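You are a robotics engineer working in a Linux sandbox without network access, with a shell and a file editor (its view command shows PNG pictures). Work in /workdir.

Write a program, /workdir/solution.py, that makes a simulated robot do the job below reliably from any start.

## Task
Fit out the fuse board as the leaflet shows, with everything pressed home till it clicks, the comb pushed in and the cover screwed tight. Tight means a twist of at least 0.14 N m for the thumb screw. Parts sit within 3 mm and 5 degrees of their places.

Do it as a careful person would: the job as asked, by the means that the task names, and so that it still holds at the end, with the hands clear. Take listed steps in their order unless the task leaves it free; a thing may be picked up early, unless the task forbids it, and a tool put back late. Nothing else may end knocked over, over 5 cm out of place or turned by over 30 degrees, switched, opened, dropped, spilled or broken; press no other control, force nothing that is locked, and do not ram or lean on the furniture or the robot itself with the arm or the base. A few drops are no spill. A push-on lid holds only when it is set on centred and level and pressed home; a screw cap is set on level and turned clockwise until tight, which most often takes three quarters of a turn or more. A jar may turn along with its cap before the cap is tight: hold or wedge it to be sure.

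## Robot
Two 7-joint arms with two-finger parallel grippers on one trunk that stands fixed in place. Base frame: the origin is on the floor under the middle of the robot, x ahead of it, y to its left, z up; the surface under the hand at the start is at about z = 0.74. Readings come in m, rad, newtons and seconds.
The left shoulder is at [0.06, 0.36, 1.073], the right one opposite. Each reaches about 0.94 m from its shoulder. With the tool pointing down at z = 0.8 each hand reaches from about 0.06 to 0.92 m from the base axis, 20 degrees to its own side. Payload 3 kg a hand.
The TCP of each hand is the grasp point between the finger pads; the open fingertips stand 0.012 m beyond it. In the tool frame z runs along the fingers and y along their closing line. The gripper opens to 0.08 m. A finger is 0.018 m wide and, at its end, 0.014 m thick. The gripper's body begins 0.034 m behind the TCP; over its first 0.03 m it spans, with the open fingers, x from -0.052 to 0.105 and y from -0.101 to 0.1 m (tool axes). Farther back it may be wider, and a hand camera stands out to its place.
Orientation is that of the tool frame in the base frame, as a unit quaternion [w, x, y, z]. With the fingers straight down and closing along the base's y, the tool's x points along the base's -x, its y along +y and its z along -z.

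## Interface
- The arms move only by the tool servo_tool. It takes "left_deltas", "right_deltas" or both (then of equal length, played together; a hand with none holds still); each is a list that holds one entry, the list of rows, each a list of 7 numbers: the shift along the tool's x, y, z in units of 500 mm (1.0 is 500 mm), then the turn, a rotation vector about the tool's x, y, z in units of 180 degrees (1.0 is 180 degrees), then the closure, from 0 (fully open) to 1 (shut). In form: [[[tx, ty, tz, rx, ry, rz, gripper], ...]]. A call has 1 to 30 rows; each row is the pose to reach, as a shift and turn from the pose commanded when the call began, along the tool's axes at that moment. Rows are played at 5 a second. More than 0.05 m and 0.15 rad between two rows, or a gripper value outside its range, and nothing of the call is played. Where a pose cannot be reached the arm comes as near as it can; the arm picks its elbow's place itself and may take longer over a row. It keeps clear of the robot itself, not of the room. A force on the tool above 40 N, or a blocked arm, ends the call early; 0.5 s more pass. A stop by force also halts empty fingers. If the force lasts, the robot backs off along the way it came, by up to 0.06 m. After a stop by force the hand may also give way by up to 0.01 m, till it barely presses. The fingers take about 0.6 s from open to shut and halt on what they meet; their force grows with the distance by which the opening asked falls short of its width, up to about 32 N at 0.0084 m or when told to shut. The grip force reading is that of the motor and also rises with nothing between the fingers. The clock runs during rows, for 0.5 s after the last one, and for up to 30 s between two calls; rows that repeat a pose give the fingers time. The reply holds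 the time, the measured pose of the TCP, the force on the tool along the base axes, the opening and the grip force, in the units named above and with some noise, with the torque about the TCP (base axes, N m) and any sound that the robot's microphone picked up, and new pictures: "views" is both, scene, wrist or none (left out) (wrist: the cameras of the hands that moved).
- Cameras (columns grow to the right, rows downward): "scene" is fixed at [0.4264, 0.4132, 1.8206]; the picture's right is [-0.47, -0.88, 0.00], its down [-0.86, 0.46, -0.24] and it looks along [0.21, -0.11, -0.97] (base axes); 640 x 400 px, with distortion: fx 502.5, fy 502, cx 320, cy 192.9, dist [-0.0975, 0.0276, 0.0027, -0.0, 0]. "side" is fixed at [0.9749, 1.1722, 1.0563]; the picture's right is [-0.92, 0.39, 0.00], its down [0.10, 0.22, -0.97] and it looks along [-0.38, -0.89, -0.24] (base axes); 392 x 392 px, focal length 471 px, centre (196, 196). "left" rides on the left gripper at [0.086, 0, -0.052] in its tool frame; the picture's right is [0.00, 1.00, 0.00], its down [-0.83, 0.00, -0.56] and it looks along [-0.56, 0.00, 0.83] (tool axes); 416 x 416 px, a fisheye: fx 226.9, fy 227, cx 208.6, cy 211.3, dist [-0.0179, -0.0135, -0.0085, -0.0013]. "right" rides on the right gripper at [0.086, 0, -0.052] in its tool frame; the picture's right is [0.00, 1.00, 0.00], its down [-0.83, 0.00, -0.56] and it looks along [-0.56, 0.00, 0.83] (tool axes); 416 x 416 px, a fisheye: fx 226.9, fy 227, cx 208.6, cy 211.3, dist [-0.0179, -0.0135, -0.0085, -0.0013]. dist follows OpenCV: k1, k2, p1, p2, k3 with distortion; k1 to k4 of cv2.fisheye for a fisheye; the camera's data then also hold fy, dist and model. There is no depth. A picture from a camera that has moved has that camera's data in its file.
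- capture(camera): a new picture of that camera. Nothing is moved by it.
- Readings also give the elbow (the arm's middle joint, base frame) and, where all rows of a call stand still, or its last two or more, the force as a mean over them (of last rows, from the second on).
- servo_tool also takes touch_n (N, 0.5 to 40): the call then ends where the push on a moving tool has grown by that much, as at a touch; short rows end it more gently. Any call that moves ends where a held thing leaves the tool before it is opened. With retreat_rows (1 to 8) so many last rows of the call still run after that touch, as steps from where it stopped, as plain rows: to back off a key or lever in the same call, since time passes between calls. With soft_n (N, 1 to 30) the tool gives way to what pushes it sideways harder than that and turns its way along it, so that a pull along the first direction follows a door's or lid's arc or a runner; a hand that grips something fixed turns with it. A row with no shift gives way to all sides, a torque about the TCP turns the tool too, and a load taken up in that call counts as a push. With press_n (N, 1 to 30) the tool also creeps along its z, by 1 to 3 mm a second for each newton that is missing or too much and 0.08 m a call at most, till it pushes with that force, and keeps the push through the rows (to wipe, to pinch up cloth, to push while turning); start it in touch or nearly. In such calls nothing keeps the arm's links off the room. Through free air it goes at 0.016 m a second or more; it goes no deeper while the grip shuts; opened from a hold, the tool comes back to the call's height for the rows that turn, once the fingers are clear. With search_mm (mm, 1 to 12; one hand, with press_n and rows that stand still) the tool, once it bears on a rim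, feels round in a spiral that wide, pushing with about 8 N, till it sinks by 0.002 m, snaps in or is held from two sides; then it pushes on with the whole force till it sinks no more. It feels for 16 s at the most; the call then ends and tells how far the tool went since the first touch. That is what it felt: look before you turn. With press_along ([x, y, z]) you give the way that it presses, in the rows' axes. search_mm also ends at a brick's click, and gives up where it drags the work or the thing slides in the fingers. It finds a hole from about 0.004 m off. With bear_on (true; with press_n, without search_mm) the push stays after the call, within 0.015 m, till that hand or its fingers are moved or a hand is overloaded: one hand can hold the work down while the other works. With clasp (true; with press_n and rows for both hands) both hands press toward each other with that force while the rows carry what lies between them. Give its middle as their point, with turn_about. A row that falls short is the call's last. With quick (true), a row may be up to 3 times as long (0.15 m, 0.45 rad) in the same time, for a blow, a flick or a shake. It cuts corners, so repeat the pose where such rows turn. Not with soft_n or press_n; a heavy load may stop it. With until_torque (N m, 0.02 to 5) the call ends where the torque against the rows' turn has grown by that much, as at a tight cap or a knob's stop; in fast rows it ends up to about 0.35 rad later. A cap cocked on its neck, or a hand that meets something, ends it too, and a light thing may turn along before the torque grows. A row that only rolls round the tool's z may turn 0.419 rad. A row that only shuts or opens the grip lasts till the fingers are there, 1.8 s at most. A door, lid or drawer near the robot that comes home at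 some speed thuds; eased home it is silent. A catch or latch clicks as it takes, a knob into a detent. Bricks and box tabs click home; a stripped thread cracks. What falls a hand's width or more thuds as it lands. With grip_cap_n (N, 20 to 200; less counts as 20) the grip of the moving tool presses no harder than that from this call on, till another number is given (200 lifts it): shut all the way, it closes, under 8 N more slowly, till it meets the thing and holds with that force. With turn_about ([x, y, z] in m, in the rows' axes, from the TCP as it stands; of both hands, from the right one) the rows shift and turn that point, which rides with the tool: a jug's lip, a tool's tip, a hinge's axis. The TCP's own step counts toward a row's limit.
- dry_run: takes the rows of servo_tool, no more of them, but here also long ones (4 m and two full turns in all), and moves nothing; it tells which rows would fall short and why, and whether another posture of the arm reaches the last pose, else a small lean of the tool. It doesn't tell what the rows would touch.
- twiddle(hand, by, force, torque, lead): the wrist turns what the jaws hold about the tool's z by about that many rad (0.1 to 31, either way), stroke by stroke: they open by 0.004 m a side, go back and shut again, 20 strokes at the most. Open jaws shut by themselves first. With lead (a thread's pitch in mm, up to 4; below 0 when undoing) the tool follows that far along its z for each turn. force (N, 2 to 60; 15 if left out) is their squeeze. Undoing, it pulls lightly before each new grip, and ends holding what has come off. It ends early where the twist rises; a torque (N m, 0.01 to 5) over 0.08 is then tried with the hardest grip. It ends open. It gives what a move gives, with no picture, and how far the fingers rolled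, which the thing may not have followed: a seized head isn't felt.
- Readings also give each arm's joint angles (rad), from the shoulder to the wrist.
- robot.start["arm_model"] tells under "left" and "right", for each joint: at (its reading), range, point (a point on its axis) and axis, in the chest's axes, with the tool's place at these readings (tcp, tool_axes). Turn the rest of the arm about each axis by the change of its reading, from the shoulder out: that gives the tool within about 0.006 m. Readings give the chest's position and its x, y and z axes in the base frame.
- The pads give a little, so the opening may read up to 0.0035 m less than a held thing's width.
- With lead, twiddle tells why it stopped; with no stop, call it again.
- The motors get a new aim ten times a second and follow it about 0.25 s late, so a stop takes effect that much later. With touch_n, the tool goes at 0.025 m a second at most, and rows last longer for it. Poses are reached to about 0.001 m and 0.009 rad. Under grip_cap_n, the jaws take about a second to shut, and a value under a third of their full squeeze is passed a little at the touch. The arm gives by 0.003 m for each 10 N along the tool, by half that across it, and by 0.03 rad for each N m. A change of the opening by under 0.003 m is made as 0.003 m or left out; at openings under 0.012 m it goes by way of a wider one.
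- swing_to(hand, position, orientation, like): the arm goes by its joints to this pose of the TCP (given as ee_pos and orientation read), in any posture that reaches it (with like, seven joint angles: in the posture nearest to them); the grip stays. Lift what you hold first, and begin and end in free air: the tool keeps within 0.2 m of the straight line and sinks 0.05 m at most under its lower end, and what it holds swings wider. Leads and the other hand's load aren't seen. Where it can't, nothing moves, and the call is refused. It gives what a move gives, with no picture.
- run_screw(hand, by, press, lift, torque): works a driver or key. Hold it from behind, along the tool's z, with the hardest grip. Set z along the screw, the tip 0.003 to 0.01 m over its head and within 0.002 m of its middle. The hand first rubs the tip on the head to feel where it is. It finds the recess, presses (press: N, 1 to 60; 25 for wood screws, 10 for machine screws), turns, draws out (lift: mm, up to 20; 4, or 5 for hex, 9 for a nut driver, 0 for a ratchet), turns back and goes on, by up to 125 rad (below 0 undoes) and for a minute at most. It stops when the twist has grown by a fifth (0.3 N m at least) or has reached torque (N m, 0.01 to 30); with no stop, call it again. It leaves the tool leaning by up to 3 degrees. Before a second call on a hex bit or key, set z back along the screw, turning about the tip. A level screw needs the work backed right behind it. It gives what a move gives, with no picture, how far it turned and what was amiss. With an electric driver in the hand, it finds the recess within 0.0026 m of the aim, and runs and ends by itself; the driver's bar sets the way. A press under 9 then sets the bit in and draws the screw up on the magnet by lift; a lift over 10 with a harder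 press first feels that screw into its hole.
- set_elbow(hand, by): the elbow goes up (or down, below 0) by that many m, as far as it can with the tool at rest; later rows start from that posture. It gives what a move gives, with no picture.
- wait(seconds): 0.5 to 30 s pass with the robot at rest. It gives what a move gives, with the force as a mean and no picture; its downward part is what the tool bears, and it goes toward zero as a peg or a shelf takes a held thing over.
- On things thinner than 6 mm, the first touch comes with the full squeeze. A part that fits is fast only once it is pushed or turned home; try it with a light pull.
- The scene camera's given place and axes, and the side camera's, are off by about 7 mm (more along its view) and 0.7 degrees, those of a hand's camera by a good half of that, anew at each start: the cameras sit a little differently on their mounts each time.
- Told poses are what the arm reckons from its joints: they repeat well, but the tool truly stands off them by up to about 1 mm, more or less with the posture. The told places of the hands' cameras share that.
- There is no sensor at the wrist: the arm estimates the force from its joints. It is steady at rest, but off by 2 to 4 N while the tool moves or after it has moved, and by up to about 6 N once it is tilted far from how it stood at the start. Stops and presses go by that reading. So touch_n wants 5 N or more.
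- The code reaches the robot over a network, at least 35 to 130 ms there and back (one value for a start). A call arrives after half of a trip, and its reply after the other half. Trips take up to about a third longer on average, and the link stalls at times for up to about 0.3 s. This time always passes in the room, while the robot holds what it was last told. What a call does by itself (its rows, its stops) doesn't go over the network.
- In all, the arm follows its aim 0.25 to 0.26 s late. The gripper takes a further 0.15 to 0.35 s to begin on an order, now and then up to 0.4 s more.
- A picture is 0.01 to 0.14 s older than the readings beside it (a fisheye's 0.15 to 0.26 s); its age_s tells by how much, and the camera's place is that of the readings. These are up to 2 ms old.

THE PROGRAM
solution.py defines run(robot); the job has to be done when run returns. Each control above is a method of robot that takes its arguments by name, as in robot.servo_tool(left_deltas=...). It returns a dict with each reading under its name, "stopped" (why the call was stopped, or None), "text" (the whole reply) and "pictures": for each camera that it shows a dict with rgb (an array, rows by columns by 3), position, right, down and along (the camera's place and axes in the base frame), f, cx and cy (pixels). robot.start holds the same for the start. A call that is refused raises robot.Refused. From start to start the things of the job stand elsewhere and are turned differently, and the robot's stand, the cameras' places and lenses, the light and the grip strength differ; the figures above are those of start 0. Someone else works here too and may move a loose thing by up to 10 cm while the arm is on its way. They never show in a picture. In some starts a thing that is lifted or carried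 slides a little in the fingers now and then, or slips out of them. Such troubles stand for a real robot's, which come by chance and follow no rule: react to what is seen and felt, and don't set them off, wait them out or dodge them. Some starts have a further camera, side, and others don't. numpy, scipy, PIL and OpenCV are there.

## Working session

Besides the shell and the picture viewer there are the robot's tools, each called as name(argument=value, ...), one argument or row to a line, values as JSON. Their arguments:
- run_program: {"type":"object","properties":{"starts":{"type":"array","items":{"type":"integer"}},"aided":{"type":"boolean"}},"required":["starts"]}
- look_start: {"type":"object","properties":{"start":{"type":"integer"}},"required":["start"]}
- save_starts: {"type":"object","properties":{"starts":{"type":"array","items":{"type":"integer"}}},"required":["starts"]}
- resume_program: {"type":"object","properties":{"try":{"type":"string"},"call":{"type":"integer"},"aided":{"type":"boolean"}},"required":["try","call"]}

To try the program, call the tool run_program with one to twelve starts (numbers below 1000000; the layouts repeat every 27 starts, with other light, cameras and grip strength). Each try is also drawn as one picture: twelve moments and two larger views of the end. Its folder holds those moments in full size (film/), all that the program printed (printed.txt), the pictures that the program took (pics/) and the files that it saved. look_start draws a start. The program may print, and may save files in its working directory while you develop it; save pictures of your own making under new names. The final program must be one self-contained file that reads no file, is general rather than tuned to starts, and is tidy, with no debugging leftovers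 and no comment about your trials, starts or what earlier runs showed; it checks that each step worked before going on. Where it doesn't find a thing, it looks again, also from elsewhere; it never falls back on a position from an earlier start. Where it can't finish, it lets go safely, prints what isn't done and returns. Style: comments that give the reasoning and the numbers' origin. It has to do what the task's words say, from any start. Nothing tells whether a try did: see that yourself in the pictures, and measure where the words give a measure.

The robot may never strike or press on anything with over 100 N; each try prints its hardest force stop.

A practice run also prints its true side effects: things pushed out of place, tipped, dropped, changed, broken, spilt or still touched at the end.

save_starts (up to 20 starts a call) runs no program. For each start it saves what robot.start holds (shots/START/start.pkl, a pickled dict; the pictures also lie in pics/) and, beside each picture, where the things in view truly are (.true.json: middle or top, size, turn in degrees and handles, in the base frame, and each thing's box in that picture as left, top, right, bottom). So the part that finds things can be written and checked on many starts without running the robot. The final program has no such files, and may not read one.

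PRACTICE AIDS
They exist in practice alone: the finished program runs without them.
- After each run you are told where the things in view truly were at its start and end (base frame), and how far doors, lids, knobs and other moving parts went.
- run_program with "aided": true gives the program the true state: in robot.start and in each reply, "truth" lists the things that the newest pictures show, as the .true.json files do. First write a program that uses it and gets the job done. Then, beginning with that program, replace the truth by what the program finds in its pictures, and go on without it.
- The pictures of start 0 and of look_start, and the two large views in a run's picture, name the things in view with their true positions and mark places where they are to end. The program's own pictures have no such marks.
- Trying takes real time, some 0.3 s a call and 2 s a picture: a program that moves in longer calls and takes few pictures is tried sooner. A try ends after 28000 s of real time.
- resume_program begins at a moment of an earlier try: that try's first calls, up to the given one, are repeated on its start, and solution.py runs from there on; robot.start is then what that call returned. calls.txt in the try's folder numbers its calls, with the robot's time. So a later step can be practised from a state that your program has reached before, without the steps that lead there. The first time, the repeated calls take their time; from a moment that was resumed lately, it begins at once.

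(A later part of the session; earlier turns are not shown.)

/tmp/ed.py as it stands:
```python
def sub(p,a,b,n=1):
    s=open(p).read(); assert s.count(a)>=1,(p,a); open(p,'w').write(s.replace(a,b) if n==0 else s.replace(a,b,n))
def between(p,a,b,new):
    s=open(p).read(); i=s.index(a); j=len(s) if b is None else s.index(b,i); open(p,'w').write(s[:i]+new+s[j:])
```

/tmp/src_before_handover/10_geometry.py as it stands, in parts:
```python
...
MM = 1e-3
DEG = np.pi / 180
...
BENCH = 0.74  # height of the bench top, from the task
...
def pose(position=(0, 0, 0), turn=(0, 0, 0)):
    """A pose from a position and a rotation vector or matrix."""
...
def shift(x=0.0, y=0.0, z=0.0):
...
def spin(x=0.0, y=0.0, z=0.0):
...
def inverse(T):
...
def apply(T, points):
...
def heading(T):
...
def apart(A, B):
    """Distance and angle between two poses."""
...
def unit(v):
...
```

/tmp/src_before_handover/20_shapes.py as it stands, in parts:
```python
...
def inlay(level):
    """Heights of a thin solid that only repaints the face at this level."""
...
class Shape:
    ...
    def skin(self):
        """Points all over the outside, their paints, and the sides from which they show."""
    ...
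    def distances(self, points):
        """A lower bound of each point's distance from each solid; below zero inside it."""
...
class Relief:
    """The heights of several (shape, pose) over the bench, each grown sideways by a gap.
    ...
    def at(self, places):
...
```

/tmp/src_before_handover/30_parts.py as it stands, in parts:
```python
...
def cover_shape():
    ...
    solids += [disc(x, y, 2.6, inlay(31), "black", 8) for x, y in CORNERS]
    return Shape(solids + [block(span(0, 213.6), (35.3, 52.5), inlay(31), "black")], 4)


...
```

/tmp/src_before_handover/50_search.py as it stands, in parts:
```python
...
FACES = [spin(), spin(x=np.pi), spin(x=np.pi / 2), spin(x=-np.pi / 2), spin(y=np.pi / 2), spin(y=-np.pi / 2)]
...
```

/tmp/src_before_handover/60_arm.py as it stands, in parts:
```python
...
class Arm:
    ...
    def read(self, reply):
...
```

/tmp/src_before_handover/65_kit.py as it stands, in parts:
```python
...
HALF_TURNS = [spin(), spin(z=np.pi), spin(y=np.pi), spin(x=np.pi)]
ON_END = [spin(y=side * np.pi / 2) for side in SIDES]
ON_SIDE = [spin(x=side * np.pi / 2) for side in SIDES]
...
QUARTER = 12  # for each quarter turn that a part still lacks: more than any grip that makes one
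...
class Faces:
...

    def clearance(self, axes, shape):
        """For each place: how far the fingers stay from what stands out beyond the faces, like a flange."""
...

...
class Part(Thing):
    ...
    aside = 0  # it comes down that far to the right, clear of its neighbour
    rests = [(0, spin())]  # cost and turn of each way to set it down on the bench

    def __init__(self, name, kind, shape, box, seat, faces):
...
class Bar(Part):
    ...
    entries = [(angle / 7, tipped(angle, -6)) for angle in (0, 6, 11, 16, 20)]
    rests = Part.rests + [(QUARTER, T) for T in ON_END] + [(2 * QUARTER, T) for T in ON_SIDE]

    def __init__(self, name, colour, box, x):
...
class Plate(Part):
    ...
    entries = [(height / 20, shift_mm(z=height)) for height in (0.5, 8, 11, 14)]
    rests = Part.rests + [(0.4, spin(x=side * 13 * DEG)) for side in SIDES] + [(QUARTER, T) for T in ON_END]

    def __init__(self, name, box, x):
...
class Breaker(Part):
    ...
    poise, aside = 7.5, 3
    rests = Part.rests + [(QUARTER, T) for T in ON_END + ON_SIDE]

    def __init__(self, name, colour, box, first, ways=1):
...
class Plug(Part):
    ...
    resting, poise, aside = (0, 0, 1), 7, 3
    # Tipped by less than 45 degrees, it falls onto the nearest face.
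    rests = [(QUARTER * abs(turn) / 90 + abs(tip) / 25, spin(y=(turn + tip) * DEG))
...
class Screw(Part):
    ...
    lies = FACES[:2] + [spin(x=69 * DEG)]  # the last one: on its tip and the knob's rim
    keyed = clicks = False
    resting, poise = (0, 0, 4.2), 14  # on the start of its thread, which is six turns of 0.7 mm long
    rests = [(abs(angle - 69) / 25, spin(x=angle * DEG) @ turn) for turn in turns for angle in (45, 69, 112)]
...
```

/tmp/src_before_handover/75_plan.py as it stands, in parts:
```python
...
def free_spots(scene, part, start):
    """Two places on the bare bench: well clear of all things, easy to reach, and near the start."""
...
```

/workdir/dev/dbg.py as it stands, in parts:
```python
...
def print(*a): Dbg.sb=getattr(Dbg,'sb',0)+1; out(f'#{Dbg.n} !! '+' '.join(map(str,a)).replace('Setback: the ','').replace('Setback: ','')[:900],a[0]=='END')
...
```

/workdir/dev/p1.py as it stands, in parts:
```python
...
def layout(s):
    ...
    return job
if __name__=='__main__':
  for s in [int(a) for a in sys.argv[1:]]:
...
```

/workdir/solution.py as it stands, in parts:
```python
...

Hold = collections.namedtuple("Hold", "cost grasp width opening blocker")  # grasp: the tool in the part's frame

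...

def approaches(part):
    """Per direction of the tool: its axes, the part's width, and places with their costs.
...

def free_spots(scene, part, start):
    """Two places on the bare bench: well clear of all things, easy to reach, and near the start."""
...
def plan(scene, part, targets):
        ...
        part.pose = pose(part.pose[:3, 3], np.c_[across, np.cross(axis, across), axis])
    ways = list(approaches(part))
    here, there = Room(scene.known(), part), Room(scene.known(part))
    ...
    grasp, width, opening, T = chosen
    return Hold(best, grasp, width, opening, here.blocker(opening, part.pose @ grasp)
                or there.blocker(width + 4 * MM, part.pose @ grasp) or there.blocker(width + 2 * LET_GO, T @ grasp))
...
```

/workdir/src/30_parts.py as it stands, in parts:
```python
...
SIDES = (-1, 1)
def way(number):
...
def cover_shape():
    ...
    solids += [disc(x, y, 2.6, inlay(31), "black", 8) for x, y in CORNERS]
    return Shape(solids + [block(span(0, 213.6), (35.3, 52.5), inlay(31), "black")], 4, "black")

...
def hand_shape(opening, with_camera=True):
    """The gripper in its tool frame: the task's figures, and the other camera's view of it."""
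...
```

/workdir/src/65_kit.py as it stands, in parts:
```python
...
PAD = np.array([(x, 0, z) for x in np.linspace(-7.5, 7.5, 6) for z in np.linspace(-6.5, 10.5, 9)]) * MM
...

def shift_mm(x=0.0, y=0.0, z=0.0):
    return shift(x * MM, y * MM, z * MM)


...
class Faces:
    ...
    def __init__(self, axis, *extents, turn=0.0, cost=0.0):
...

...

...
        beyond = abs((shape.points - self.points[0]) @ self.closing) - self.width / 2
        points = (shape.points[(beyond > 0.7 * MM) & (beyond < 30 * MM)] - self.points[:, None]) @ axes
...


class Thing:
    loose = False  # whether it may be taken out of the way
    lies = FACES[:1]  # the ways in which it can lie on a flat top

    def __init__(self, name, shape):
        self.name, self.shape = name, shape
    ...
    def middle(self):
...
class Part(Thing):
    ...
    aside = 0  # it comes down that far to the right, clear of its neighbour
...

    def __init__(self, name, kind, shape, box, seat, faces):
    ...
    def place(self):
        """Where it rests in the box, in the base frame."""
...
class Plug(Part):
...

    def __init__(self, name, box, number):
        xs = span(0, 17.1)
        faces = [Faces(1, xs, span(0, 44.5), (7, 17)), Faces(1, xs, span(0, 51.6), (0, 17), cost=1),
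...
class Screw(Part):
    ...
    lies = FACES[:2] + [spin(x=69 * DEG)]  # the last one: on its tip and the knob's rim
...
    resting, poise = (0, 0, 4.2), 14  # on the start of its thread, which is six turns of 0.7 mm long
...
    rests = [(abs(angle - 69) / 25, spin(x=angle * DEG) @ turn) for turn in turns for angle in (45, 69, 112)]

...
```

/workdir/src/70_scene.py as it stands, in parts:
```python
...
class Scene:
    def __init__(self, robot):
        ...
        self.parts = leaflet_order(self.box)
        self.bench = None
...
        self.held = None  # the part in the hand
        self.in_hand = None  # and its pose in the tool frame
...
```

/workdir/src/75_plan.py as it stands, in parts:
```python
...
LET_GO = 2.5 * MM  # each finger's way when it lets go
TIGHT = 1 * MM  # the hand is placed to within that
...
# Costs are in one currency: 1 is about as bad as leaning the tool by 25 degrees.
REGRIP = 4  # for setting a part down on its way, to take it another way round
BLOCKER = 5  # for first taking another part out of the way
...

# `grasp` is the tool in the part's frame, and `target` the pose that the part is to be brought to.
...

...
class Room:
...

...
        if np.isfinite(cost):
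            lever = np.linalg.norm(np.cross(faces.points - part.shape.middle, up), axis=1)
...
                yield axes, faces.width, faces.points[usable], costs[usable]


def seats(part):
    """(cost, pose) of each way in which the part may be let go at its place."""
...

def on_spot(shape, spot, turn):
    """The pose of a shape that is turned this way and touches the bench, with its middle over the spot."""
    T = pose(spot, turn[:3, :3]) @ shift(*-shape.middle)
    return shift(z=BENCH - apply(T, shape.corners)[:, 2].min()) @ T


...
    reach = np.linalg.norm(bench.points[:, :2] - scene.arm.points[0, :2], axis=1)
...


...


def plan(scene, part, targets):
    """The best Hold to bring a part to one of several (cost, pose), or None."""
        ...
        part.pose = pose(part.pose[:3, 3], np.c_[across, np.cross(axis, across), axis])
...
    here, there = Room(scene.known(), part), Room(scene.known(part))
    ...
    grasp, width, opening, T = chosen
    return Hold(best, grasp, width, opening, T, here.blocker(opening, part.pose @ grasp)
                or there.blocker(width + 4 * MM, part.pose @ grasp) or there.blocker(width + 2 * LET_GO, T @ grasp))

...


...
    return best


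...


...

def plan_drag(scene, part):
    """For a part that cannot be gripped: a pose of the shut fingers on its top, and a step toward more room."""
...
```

```bash
cd /workdir; cp -r src /tmp/src_before_handover; cat > /tmp/e1.py <<'E'
exec(open('/tmp/ed.py').read())
k='src/65_kit.py'
between(k,'ON_END = ','\n\ndef shift_mm','')
between(k,'    def clearance(self, axes, shape):','\n\nclass Thing:','''    def axes(self, ahead, side, lean):
        """The axes of a tool that closes on the faces and is leant from the direction nearest to `ahead`."""
        along, closing = unit(ahead - (ahead @ self.closing) * self.closing), side * self.closing
        return np.c_[np.cross(closing, along), closing, along] @ spin(y=lean)[:3, :3]

    def costs(self, axes, shape):
        """For a tool with these axes at each of the places: low if much of its pad is on the faces,
        and if its fingers stay clear of what stands out beyond them, like a flange."""
        pad = (self.points[:, None] + PAD @ axes.T) @ self.frame[:3, :3]
        contact = ((pad > self.low) & (pad < self.high)).all(2).mean(1)
        beyond = abs((shape.points - self.points[0]) @ self.closing) - self.width / 2
        points = (shape.points[(beyond > 0.7 * MM) & (beyond < 30 * MM)] - self.points[:, None]) @ axes
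        clearance = np.maximum(abs(points[..., 0]) - 9 * MM, points[..., 2] - 12 * MM).min(1, initial=1)
        costs = 3 * (1 - np.sqrt(contact)) + np.maximum(0, 3 * MM - clearance) / (2 * MM)
        return np.where((contact > 0.15) & (clearance > 0.8 * MM), costs, np.inf)
''')
sub(k,"    rests = [(0, spin())]  # cost and turn of each way to set it down on the bench\n",
 "    rests = [(0, spin())]  # cost and turn of each way to set it down from which it can be fitted\n    lendable = True  # whether there is room on it for both hands\n")
sub(k,"    rests = Part.rests + [(QUARTER, T) for T in ON_END] + [(2 * QUARTER, T) for T in ON_SIDE]\n","")
sub(k,"    rests = Part.rests + [(0.4, spin(x=side * 13 * DEG)) for side in SIDES] + [(QUARTER, T) for T in ON_END]\n","")
sub(k,"    rests = Part.rests + [(QUARTER, T) for T in ON_END + ON_SIDE]\n","")
sub(k,"    rests = Part.rests + [(QUARTER, T) for T in ON_END]\n","")
between(k,"    # Tipped by less than 45 degrees, it falls onto the nearest face.","\n    def __init__(self, name, box, number)","")
sub(k,"    lies = FACES[:1]\n    clicks = False\n    resting, poise = (0, 0, 0), 33","    lies = FACES[:1]\n    clicks = lendable = False\n    resting, poise = (0, 0, 0), 33")
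sub(k,"    keyed = clicks = False\n","    keyed = clicks = lendable = False\n")
sub(k,"    rests = [(abs(angle - 69)","    # Let go at up to 45 degrees from there, it falls onto its side.\n    rests = [(abs(angle - 69)")
sub('src/30_parts.py','''inlay(31), "black")], 4)''','''inlay(31), "black")], 4, "black")''')

p='src/75_plan.py'
sub(p,'''TIGHT = 1 * MM  # the hand is placed to within that
''','''TIGHT = 1 * MM  # the hand is placed to within that
BACK = shift(z=-0.14)  # from this far back, a hand can roll without touching the other one
# Costs are in one currency: 1 is about as bad as leaning the tool by 25 degrees.
REGRIP = 4  # for setting a part down on its way, to take it another way round
BLOCKER = 5  # for first taking another part out of the way
HANDOVER = 8  # for lending a part to the right hand, to take it back another way round
''')
between(p,'def approaches(part):','def seats(part):','''def approaches(part, T):
    """For a part at this pose, per direction of the tool: its axes, the part's width, and places
    with their costs. Central and upright grips cost least, and one that has failed costs more."""
    up = T[2, :3]
    for faces, side, lean in itertools.product(part.faces, SIDES, LEANS):
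        axes = faces.axes(-up, side, lean)
        cost = faces.cost + lean_cost(T[:3, :3] @ axes)
        if np.isfinite(cost):
            lever = np.linalg.norm(np.cross(faces.points - part.shape.middle, up), axis=1)
            costs = (cost + faces.costs(axes, part.shape) + (lever - lever.min()) / (15 * MM)
                     + 2 * part.failures(T @ pose(part.shape.middle, axes)))
            if (usable := np.isfinite(costs)).any():
                yield axes, faces.width, faces.points[usable], costs[usable]


''')
between(p,'def free_spots(scene, part, start):','def plan(scene, part, targets):','''def on_spot(shape, spot, turn):
    """The pose of a shape that is turned this way and touches the bench, with its middle over the spot."""
    T = pose(spot, turn[:3, :3]) @ shift(*-shape.middle)
    return shift(z=BENCH - apply(T, shape.corners)[:, 2].min()) @ T


def stopovers(scene, part, rests):
    """(cost, pose) of the part on the bare bench, in each of several (cost, turn) and on two spots:
    well clear of all things, far from the edge, easy to reach, and near where it is."""
    bench, shape, size = scene.bench, part.shape, (scene.bench.SIZE,) * 2
    free = Relief(scene.solids(part) + scene.reserved, bench.STEP).at(bench.points) == 0
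    # The leaflet hides what is behind it.
    free &= apply(inverse(scene.leaflet.pose), bench.points)[:, 1] < 0
    maps = np.float32(np.dstack([ndimage.distance_transform_edt(free.reshape(size)) * bench.STEP, bench.room.reshape(size)]))
    reach = np.linalg.norm(bench.points[:, :2] - scene.arm.points[0, :2], axis=1)
    effort = 0.7 * np.maximum(abs(reach - 0.58) - 0.14, 0) + 0.06 * np.linalg.norm(bench.points - part.middle(), axis=1)
    targets = []
    for (cost, rest), yaw in itertools.product(rests, range(0, 360, 90)):
        turn = spin(z=heading(bench.frame) + yaw * DEG) @ rest
        cells = np.rint(apply(turn, shape.skin[0] - shape.middle)[:, :2] / bench.STEP).astype(int)
        half = abs(cells).max()
        footprint = np.zeros((2 * half + 1,) * 2, np.uint8)
        footprint[tuple((cells + half).T)] = 1
        clear, room = cv2.erode(maps, footprint).reshape(-1, 2).T
        # The hand's body reaches 0.1 m to the sides.
        worth = np.where(np.minimum(clear, room) > 0, clear.clip(0, 0.1) + 2 * room.clip(0, 0.04) - effort, -np.inf)
        for extra in (0, 0.5):
            if worth.max() > -np.inf:
                spot = bench.points[worth.argmax()]
                targets.append((REGRIP + cost + extra, on_spot(shape, spot, turn)))
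                worth[np.linalg.norm(bench.points - spot, axis=1) < 0.08] = -np.inf
    return targets


def anywhere(scene, part):
    """The stopovers of a part that only has to be out of the way: it may lie on any side."""
    return stopovers(scene, part, part.rests + [(3, lie) for lie in part.lies[1:]])


''')
sub(p,"ways = list(approaches(part))","ways = list(approaches(part, part.pose))")
sub(p,'Hold = collections.namedtuple("Hold", "cost grasp width opening blocker")  # grasp: the tool in the part\'s frame',
 '# `grasp` is the tool in the part\'s frame, and `target` the pose that the part is to be brought to.\nHold = collections.namedtuple("Hold", "cost grasp width opening target blocker", defaults=(None, None))')
sub(p,"return Hold(best, grasp, width, opening, here.blocker","return Hold(best, grasp, width, opening, T, here.blocker")
sub(p,'def plan_drag(scene, part):','''def gaps(opening, axes, places, shape, T):
    """How far a hand with these axes stays from a shape at T, at each of the places."""
    hand, there = hand_shape(round(opening / MM)), inverse(T)
    mine = apply(there, places[:, None] + hand.points[::3] @ axes.T)
    its = (apply(T, shape.points[::3]) - places[:, None]) @ axes
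    return np.minimum(*(s.distances(points.reshape(-1, 3)).min(0).reshape(len(places), -1).min(1)
                        for s, points in ((shape, mine), (hand, its))))


def beside(part, ways, *others):
    """The cheapest Hold, of ways like those of `approaches`, that leaves room for the other hand
    in each of these Holds. Both hands come from above, so they point 80 to 140 degrees apart."""
    best = Hold(np.inf, None, None, None)
    for axes, width, points, costs in sorted(ways, key=lambda way: way[3].min()):
        if all(np.cos(140 * DEG) < axes[:, 2] @ other.grasp[:3, 2] < np.cos(80 * DEG) for other in others):
            opening = min(width + 2 * PLAYS[0][0], 0.08)
            hands = [(hand_shape(round(other.opening / MM)), other.grasp) for other in others]
            for shape, T in [(part.shape, np.eye(4))] + hands:
                points, costs = points[costs < best.cost], costs[costs < best.cost]
                if len(costs):
                    # Each arm is off by 1 mm, and a part in the fingers by up to 3.
                    gap = gaps(opening, axes, points, shape, T)
                    costs = np.where(gap > 3 * MM, costs + np.maximum(0, 6 * MM - gap) / (4 * MM), np.inf)
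            if len(costs) and costs.min() < best.cost:
                best = Hold(costs.min(), pose(points[costs.argmin()], axes), width, opening)
    return best


def final_ways(scene, part):
    """Like `approaches`, for the grips with which the part can be put in its place."""
    room, ways = Room(scene.known(part)), []
    for extra, T in seats(part):
        for axes, width, points, costs in approaches(part, T):
            crowding = room.costs(width + 2 * LET_GO, T[:3, :3] @ axes, apply(T, points))
            if crowding.min() < BLOCKER:
                points, costs = points[crowding < BLOCKER], (costs + crowding)[crowding < BLOCKER]
                ways.append((axes, width, points, costs + extra + reach_cost(scene, T @ pose(points[costs.argmin()], axes))))
    return sorted(ways, key=lambda way: way[3].min())


def plan_loan(scene, part, first):
    """The right hand's best Hold on a part that the left hand has in one Hold and needs in another."""
    ways = []
    for faces, side, turn in itertools.product(part.faces, SIDES, range(0, 360, 30)):
        axes = faces.axes(np.roll(faces.closing, 1), side, turn * DEG)
        lever = np.linalg.norm(faces.points - part.shape.middle, axis=1)
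        ways.append((axes, faces.width, faces.points, faces.costs(axes, part.shape) + lever / (50 * MM)))
    best, least = Hold(np.inf, None, None, None), beside(part, ways, first).cost
    for axes, width, points, costs in final_ways(scene, part):
        if least + costs.min() < best.cost - 0.5:
            last = Hold(costs.min(), pose(points[costs.argmin()], axes), width, min(width + 2 * PLAYS[0][0], 0.08))
            loan = beside(part, ways, first, last)
            if loan.cost + last.cost < best.cost:
                best = loan._replace(cost=loan.cost + last.cost)
    return best if best.cost < np.inf else None


def plan_drag(scene, part):''')
sub('src/70_scene.py',"        self.bench = None\n","        self.bench = None\n        self.reserved = []  # (shape, pose) of the hand where it needs room, which is to be kept free\n")
E
python /tmp/e1.py; cat > dev/h2.py <<'E'
# offline: does a handover plan exist for every lie and the cheapest picks?
exec(open('dev/p1.py').read().split("if __name__")[0])
job=layout(int(sys.argv[1])); want=[int(a) for a in sys.argv[2:]]
def short(G): return f"{(G[:3,3]*1e3).round().astype(int)} z{G[:3,2].round(1)} y{G[:3,1].round().astype(int)}".replace('  ',' ')
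for i,p in enumerate(job.parts):
    if i in want:
        for n,lie in enumerate(p.lies):
            p.pose=on_spot(p.shape,np.array([0.45,-0.15,0]),lie)
            ways=sorted(approaches(p,p.pose),key=lambda w:w[3].min()); room=Room([p],p); seen=set(); o=[]
            for axes,width,points,costs in ways:
                costs=costs+room.costs(width+14*MM,p.pose[:3,:3]@axes,apply(p.pose,points))
                key=round(width*1e3)
                if key in seen or costs.min()>BLOCKER: continue
                seen.add(key); G=pose(points[costs.argmin()],axes); t0=time.time()
                first=Hold(0,G,width,width+2*LET_GO); loan=plan_loan(job,p,first); t1=time.time()-t0
                last=loan and beside(p,final_ways(job,p),loan)
                o.append(f"w{key} c{costs.min():.1f}: "+(f"loan {loan.cost:.1f} w{loan.width*1e3:.0f} last {last.cost:.1f} w{last.width*1e3:.0f} lean{np.arccos(abs(last.grasp[2,2]))/DEG:.0f}" if loan else "NONE")+f" {t1:.0f}s")
            print(p.name[:8],n,' | '.join(o),flush=True)
    p.join_box()
E
ls /tmp/found0.pkl; export OMP_NUM_THREADS=1 OPENBLAS_NUM_THREADS=1; (timeout 560 python dev/h2.py 0 0 2 4 > /tmp/h2a.txt 2>&1 &) ; timeout 560 python dev/h2.py 0 8 12 14; cat /tmp/h2a.txt
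```

```text
/tmp/found0.pkl
grey bre 0 w45 c0.6: loan 1.5 w17 last 1.2 w45 lean0 1s | w17 c1.2: loan 1.6 w17 last 1.2 w45 lean0 1s
grey bre 1 w17 c1.0: loan 1.6 w17 last 1.2 w45 lean0 1s
grey bre 2 w17 c1.0: loan 3.5 w17 last 3.1 w45 lean32 1s | w49 c1.5: loan 3.5 w17 last 3.1 w45 lean32 1s
grey bre 3 w17 c1.0: loan 3.5 w17 last 3.1 w45 lean32 1s | w49 c1.5: loan 3.5 w17 last 3.1 w45 lean32 1s
grey bre 4 w45 c1.8: loan 1.9 w17 last 1.2 w45 lean0 1s | w49 c2.7: loan 1.5 w17 last 1.2 w45 lean0 1s
grey bre 5 w45 c1.8: loan 1.9 w17 last 1.2 w45 lean0 1s | w49 c2.7: loan 2.9 w17 last 1.2 w45 lean0 2s
neutral  0 w12 c0.8: loan 2.9 w12 last 2.2 w12 lean10 2s
neutral  1 w12 c0.4: loan 2.9 w12 last 2.2 w12 lean10 2s
neutral  2 w22 c1.0: loan 3.2 w12 last 2.2 w12 lean10 1s
neutral  3 w22 c1.0: loan 2.9 w12 last 2.2 w12 lean10 1sTraceback (most recent call last):
  File "/workdir/dev/h2.py", line 17, in <module>
    o.append(f"w{key} c{costs.min():.1f}: "+(f"loan {loan.cost:.1f} w{loan.width*1e3:.0f} last {last.cost:.1f} w{last.width*1e3:.0f} lean{np.arccos(abs(last.grasp[2,2]))/DEG:.0f}" if loan else "NONE")+f" {t1:.0f}s")
                                                                                                                 ~~~~~~~~~~^~~~
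TypeError: unsupported operand type(s) for *: 'NoneType' and 'float'
```

```bash
cd /workdir; cat > /tmp/e2.py <<'E'
exec(open('/tmp/ed.py').read())
p='src/75_plan.py'
sub(p,"they point 80 to 140 degrees apart","they point 75 to 145 degrees apart")
sub(p,"np.cos(140 * DEG) < axes[:, 2] @ other.grasp[:3, 2] < np.cos(80 * DEG)","np.cos(146 * DEG) < axes[:, 2] @ other.grasp[:3, 2] < np.cos(74 * DEG)")
sub(p,"SIDES, range(0, 360, 30)):\n        axes = faces.axes","SIDES, np.arange(0, 360, 22.5)):\n        axes = faces.axes")
sub('dev/h2.py','if loan else "NONE")','if loan and last.width else f"NONE {loan is not None}")')
E
python /tmp/e2.py; export OMP_NUM_THREADS=1 OPENBLAS_NUM_THREADS=1; (timeout 560 python dev/h2.py 0 0 2 4 > /tmp/h2a.txt 2>&1 &) ; timeout 560 python dev/h2.py 0 8 12 14; sleep 5; cat /tmp/h2a.txt
```

```text
grey bre 0 w45 c0.6: loan 1.5 w17 last 1.2 w45 lean0 1s | w17 c1.2: loan 1.6 w17 last 1.2 w45 lean0 1s
grey bre 1 w17 c1.0: loan 1.6 w17 last 1.2 w45 lean0 1s
grey bre 2 w17 c1.0: loan 1.6 w17 last 1.2 w45 lean0 1s | w49 c1.5: loan 1.6 w17 last 1.2 w45 lean0 1s
grey bre 3 w17 c1.0: loan 1.6 w17 last 1.2 w45 lean0 1s | w49 c1.5: loan 1.6 w17 last 1.2 w45 lean0 1s
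grey bre 4 w45 c1.8: loan 1.7 w17 last 1.2 w45 lean0 1s | w49 c2.7: loan 1.5 w17 last 1.2 w45 lean0 1s
grey bre 5 w45 c1.8: loan 1.7 w17 last 1.2 w45 lean0 1s | w49 c2.7: loan 2.3 w17 last 1.2 w45 lean0 3s
comb 0 w8 c2.5: NONE True 1s
comb 1 w8 c2.5: NONE True 1s
comb 2 w16 c1.6: NONE True 1s
comb 3 w16 c1.0: NONE True 1s
comb 4 w16 c0.9: NONE True 1s | w8 c2.4: NONE True 1s
comb 5 w16 c0.9: NONE True 1s | w8 c2.4: NONE True 1s
comb 6 
comb 7 
blanking 0 w17 c0.9: loan 4.2 w17 last 1.8 w52 lean0 26s | w52 c1.4: loan 2.1 w17 last 1.8 w52 lean0 2s | w44 c1.6: loan 2.1 w17 last 1.8 w52 lean0 2s
blanking 1 w17 c0.9: loan 5.2 w17 last 3.0 w52 lean0 23s | w52 c1.4: NONE False 23s
blanking 2 w17 c0.0: loan 2.1 w17 last 1.8 w52 lean0 2s
blanking 3 w17 c0.0: loan 2.1 w17 last 1.8 w52 lean0 1s
blanking 4 w17 c0.4: loan 4.7 w52 last 3.1 w44 lean0 13s | w52 c1.4: loan 6.1 w17 last 4.2 w52 lean32 16s | w44 c2.2: loan 6.7 w17 last 4.4 w52 lean20 16s
blanking 5 w17 c0.4: loan 4.7 w52 last 3.1 w44 lean0 14s | w52 c1.4: loan 6.1 w17 last 4.2 w52 lean32 16s | w44 c2.2: loan 6.7 w17 last 4.4 w52 lean20 11s
neutral  0 w12 c0.8: loan 2.9 w12 last 2.2 w12 lean10 2s
neutral  1 w12 c0.4: loan 2.9 w12 last 2.2 w12 lean10 3s
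neutral  2 w22 c1.0: loan 3.3 w12 last 2.2 w12 lean10 2s
neutral  3 w22 c1.0: loan 2.9 w12 last 2.2 w12 lean10 2s
neutral  4 w12 c0.2: loan 3.3 w12 last 2.2 w12 lean10 2s | w22 c1.0: loan 3.3 w12 last 2.2 w12 lean10 2s
neutral  5 w12 c0.2: loan 3.3 w12 last 2.2 w12 lean10 2s | w22 c1.0: loan 3.3 w12 last 2.2 w12 lean10 2s
left ent 0 w11 c0.0: loan 3.6 w11 last 2.1 w64 lean0 11s | w64 c0.6: loan 2.5 w11 last 2.1 w64 lean0 6s
left ent 1 w11 c0.0: loan 3.6 w11 last 2.1 w64 lean0 12s | w64 c0.6: loan 2.5 w11 last 2.1 w64 lean0 8s
left ent 2 w64 c1.0: loan 6.1 w26 last 4.4 w64 lean32 25s | w26 c1.0: loan 3.5 w11 last 2.1 w64 lean0 8s
left ent 3 w64 c1.0: loan 6.1 w26 last 4.4 w64 lean32 26s | w26 c1.0: loan 3.5 w11 last 2.1 w64 lean0 8s
left ent 4 w11 c0.0: loan 4.2 w11 last 2.1 w64 lean0 12s | w26 c0.6: loan 2.8 w11 last 2.1 w64 lean0 5s
2s | w26 c0.6: loan 4.6 w11 last 4.0 w64 lean32 14s
main swi 0 w45 c0.6: loan 1.0 w35 last 0.8 w45 lean0 1s | w35 c1.2: loan 1.2 w35 last 0.8 w45 lean0 1s
main swi 1 w35 c1.0: loan 1.2 w35 last 0.8 w45 lean0 1s
main swi 2 w35 c1.0: loan 2.3 w35 last 1.6 w35 lean20 3s | w49 c1.5: loan 2.3 w35 last 1.6 w35 lean20 3s
main swi 3 w35 c1.0: loan 1.9 w35 last 1.2 w35 lean10 2s | w49 c1.5: loan 1.9 w35 last 1.2 w35 lean10 2s
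main swi 4 w45 c1.5: loan 1.5 w35 last 0.8 w45 lean0 2s | w49 c2.4: loan 1.0 w35 last 0.8 w45 lean0 1s
main swi 5 w45 c1.5: loan 1.5 w35 last 0.8 w45 lean0 2s | w49 c2.4: loan 2.8 w49 last 1.0 w35 lean0 6s
```

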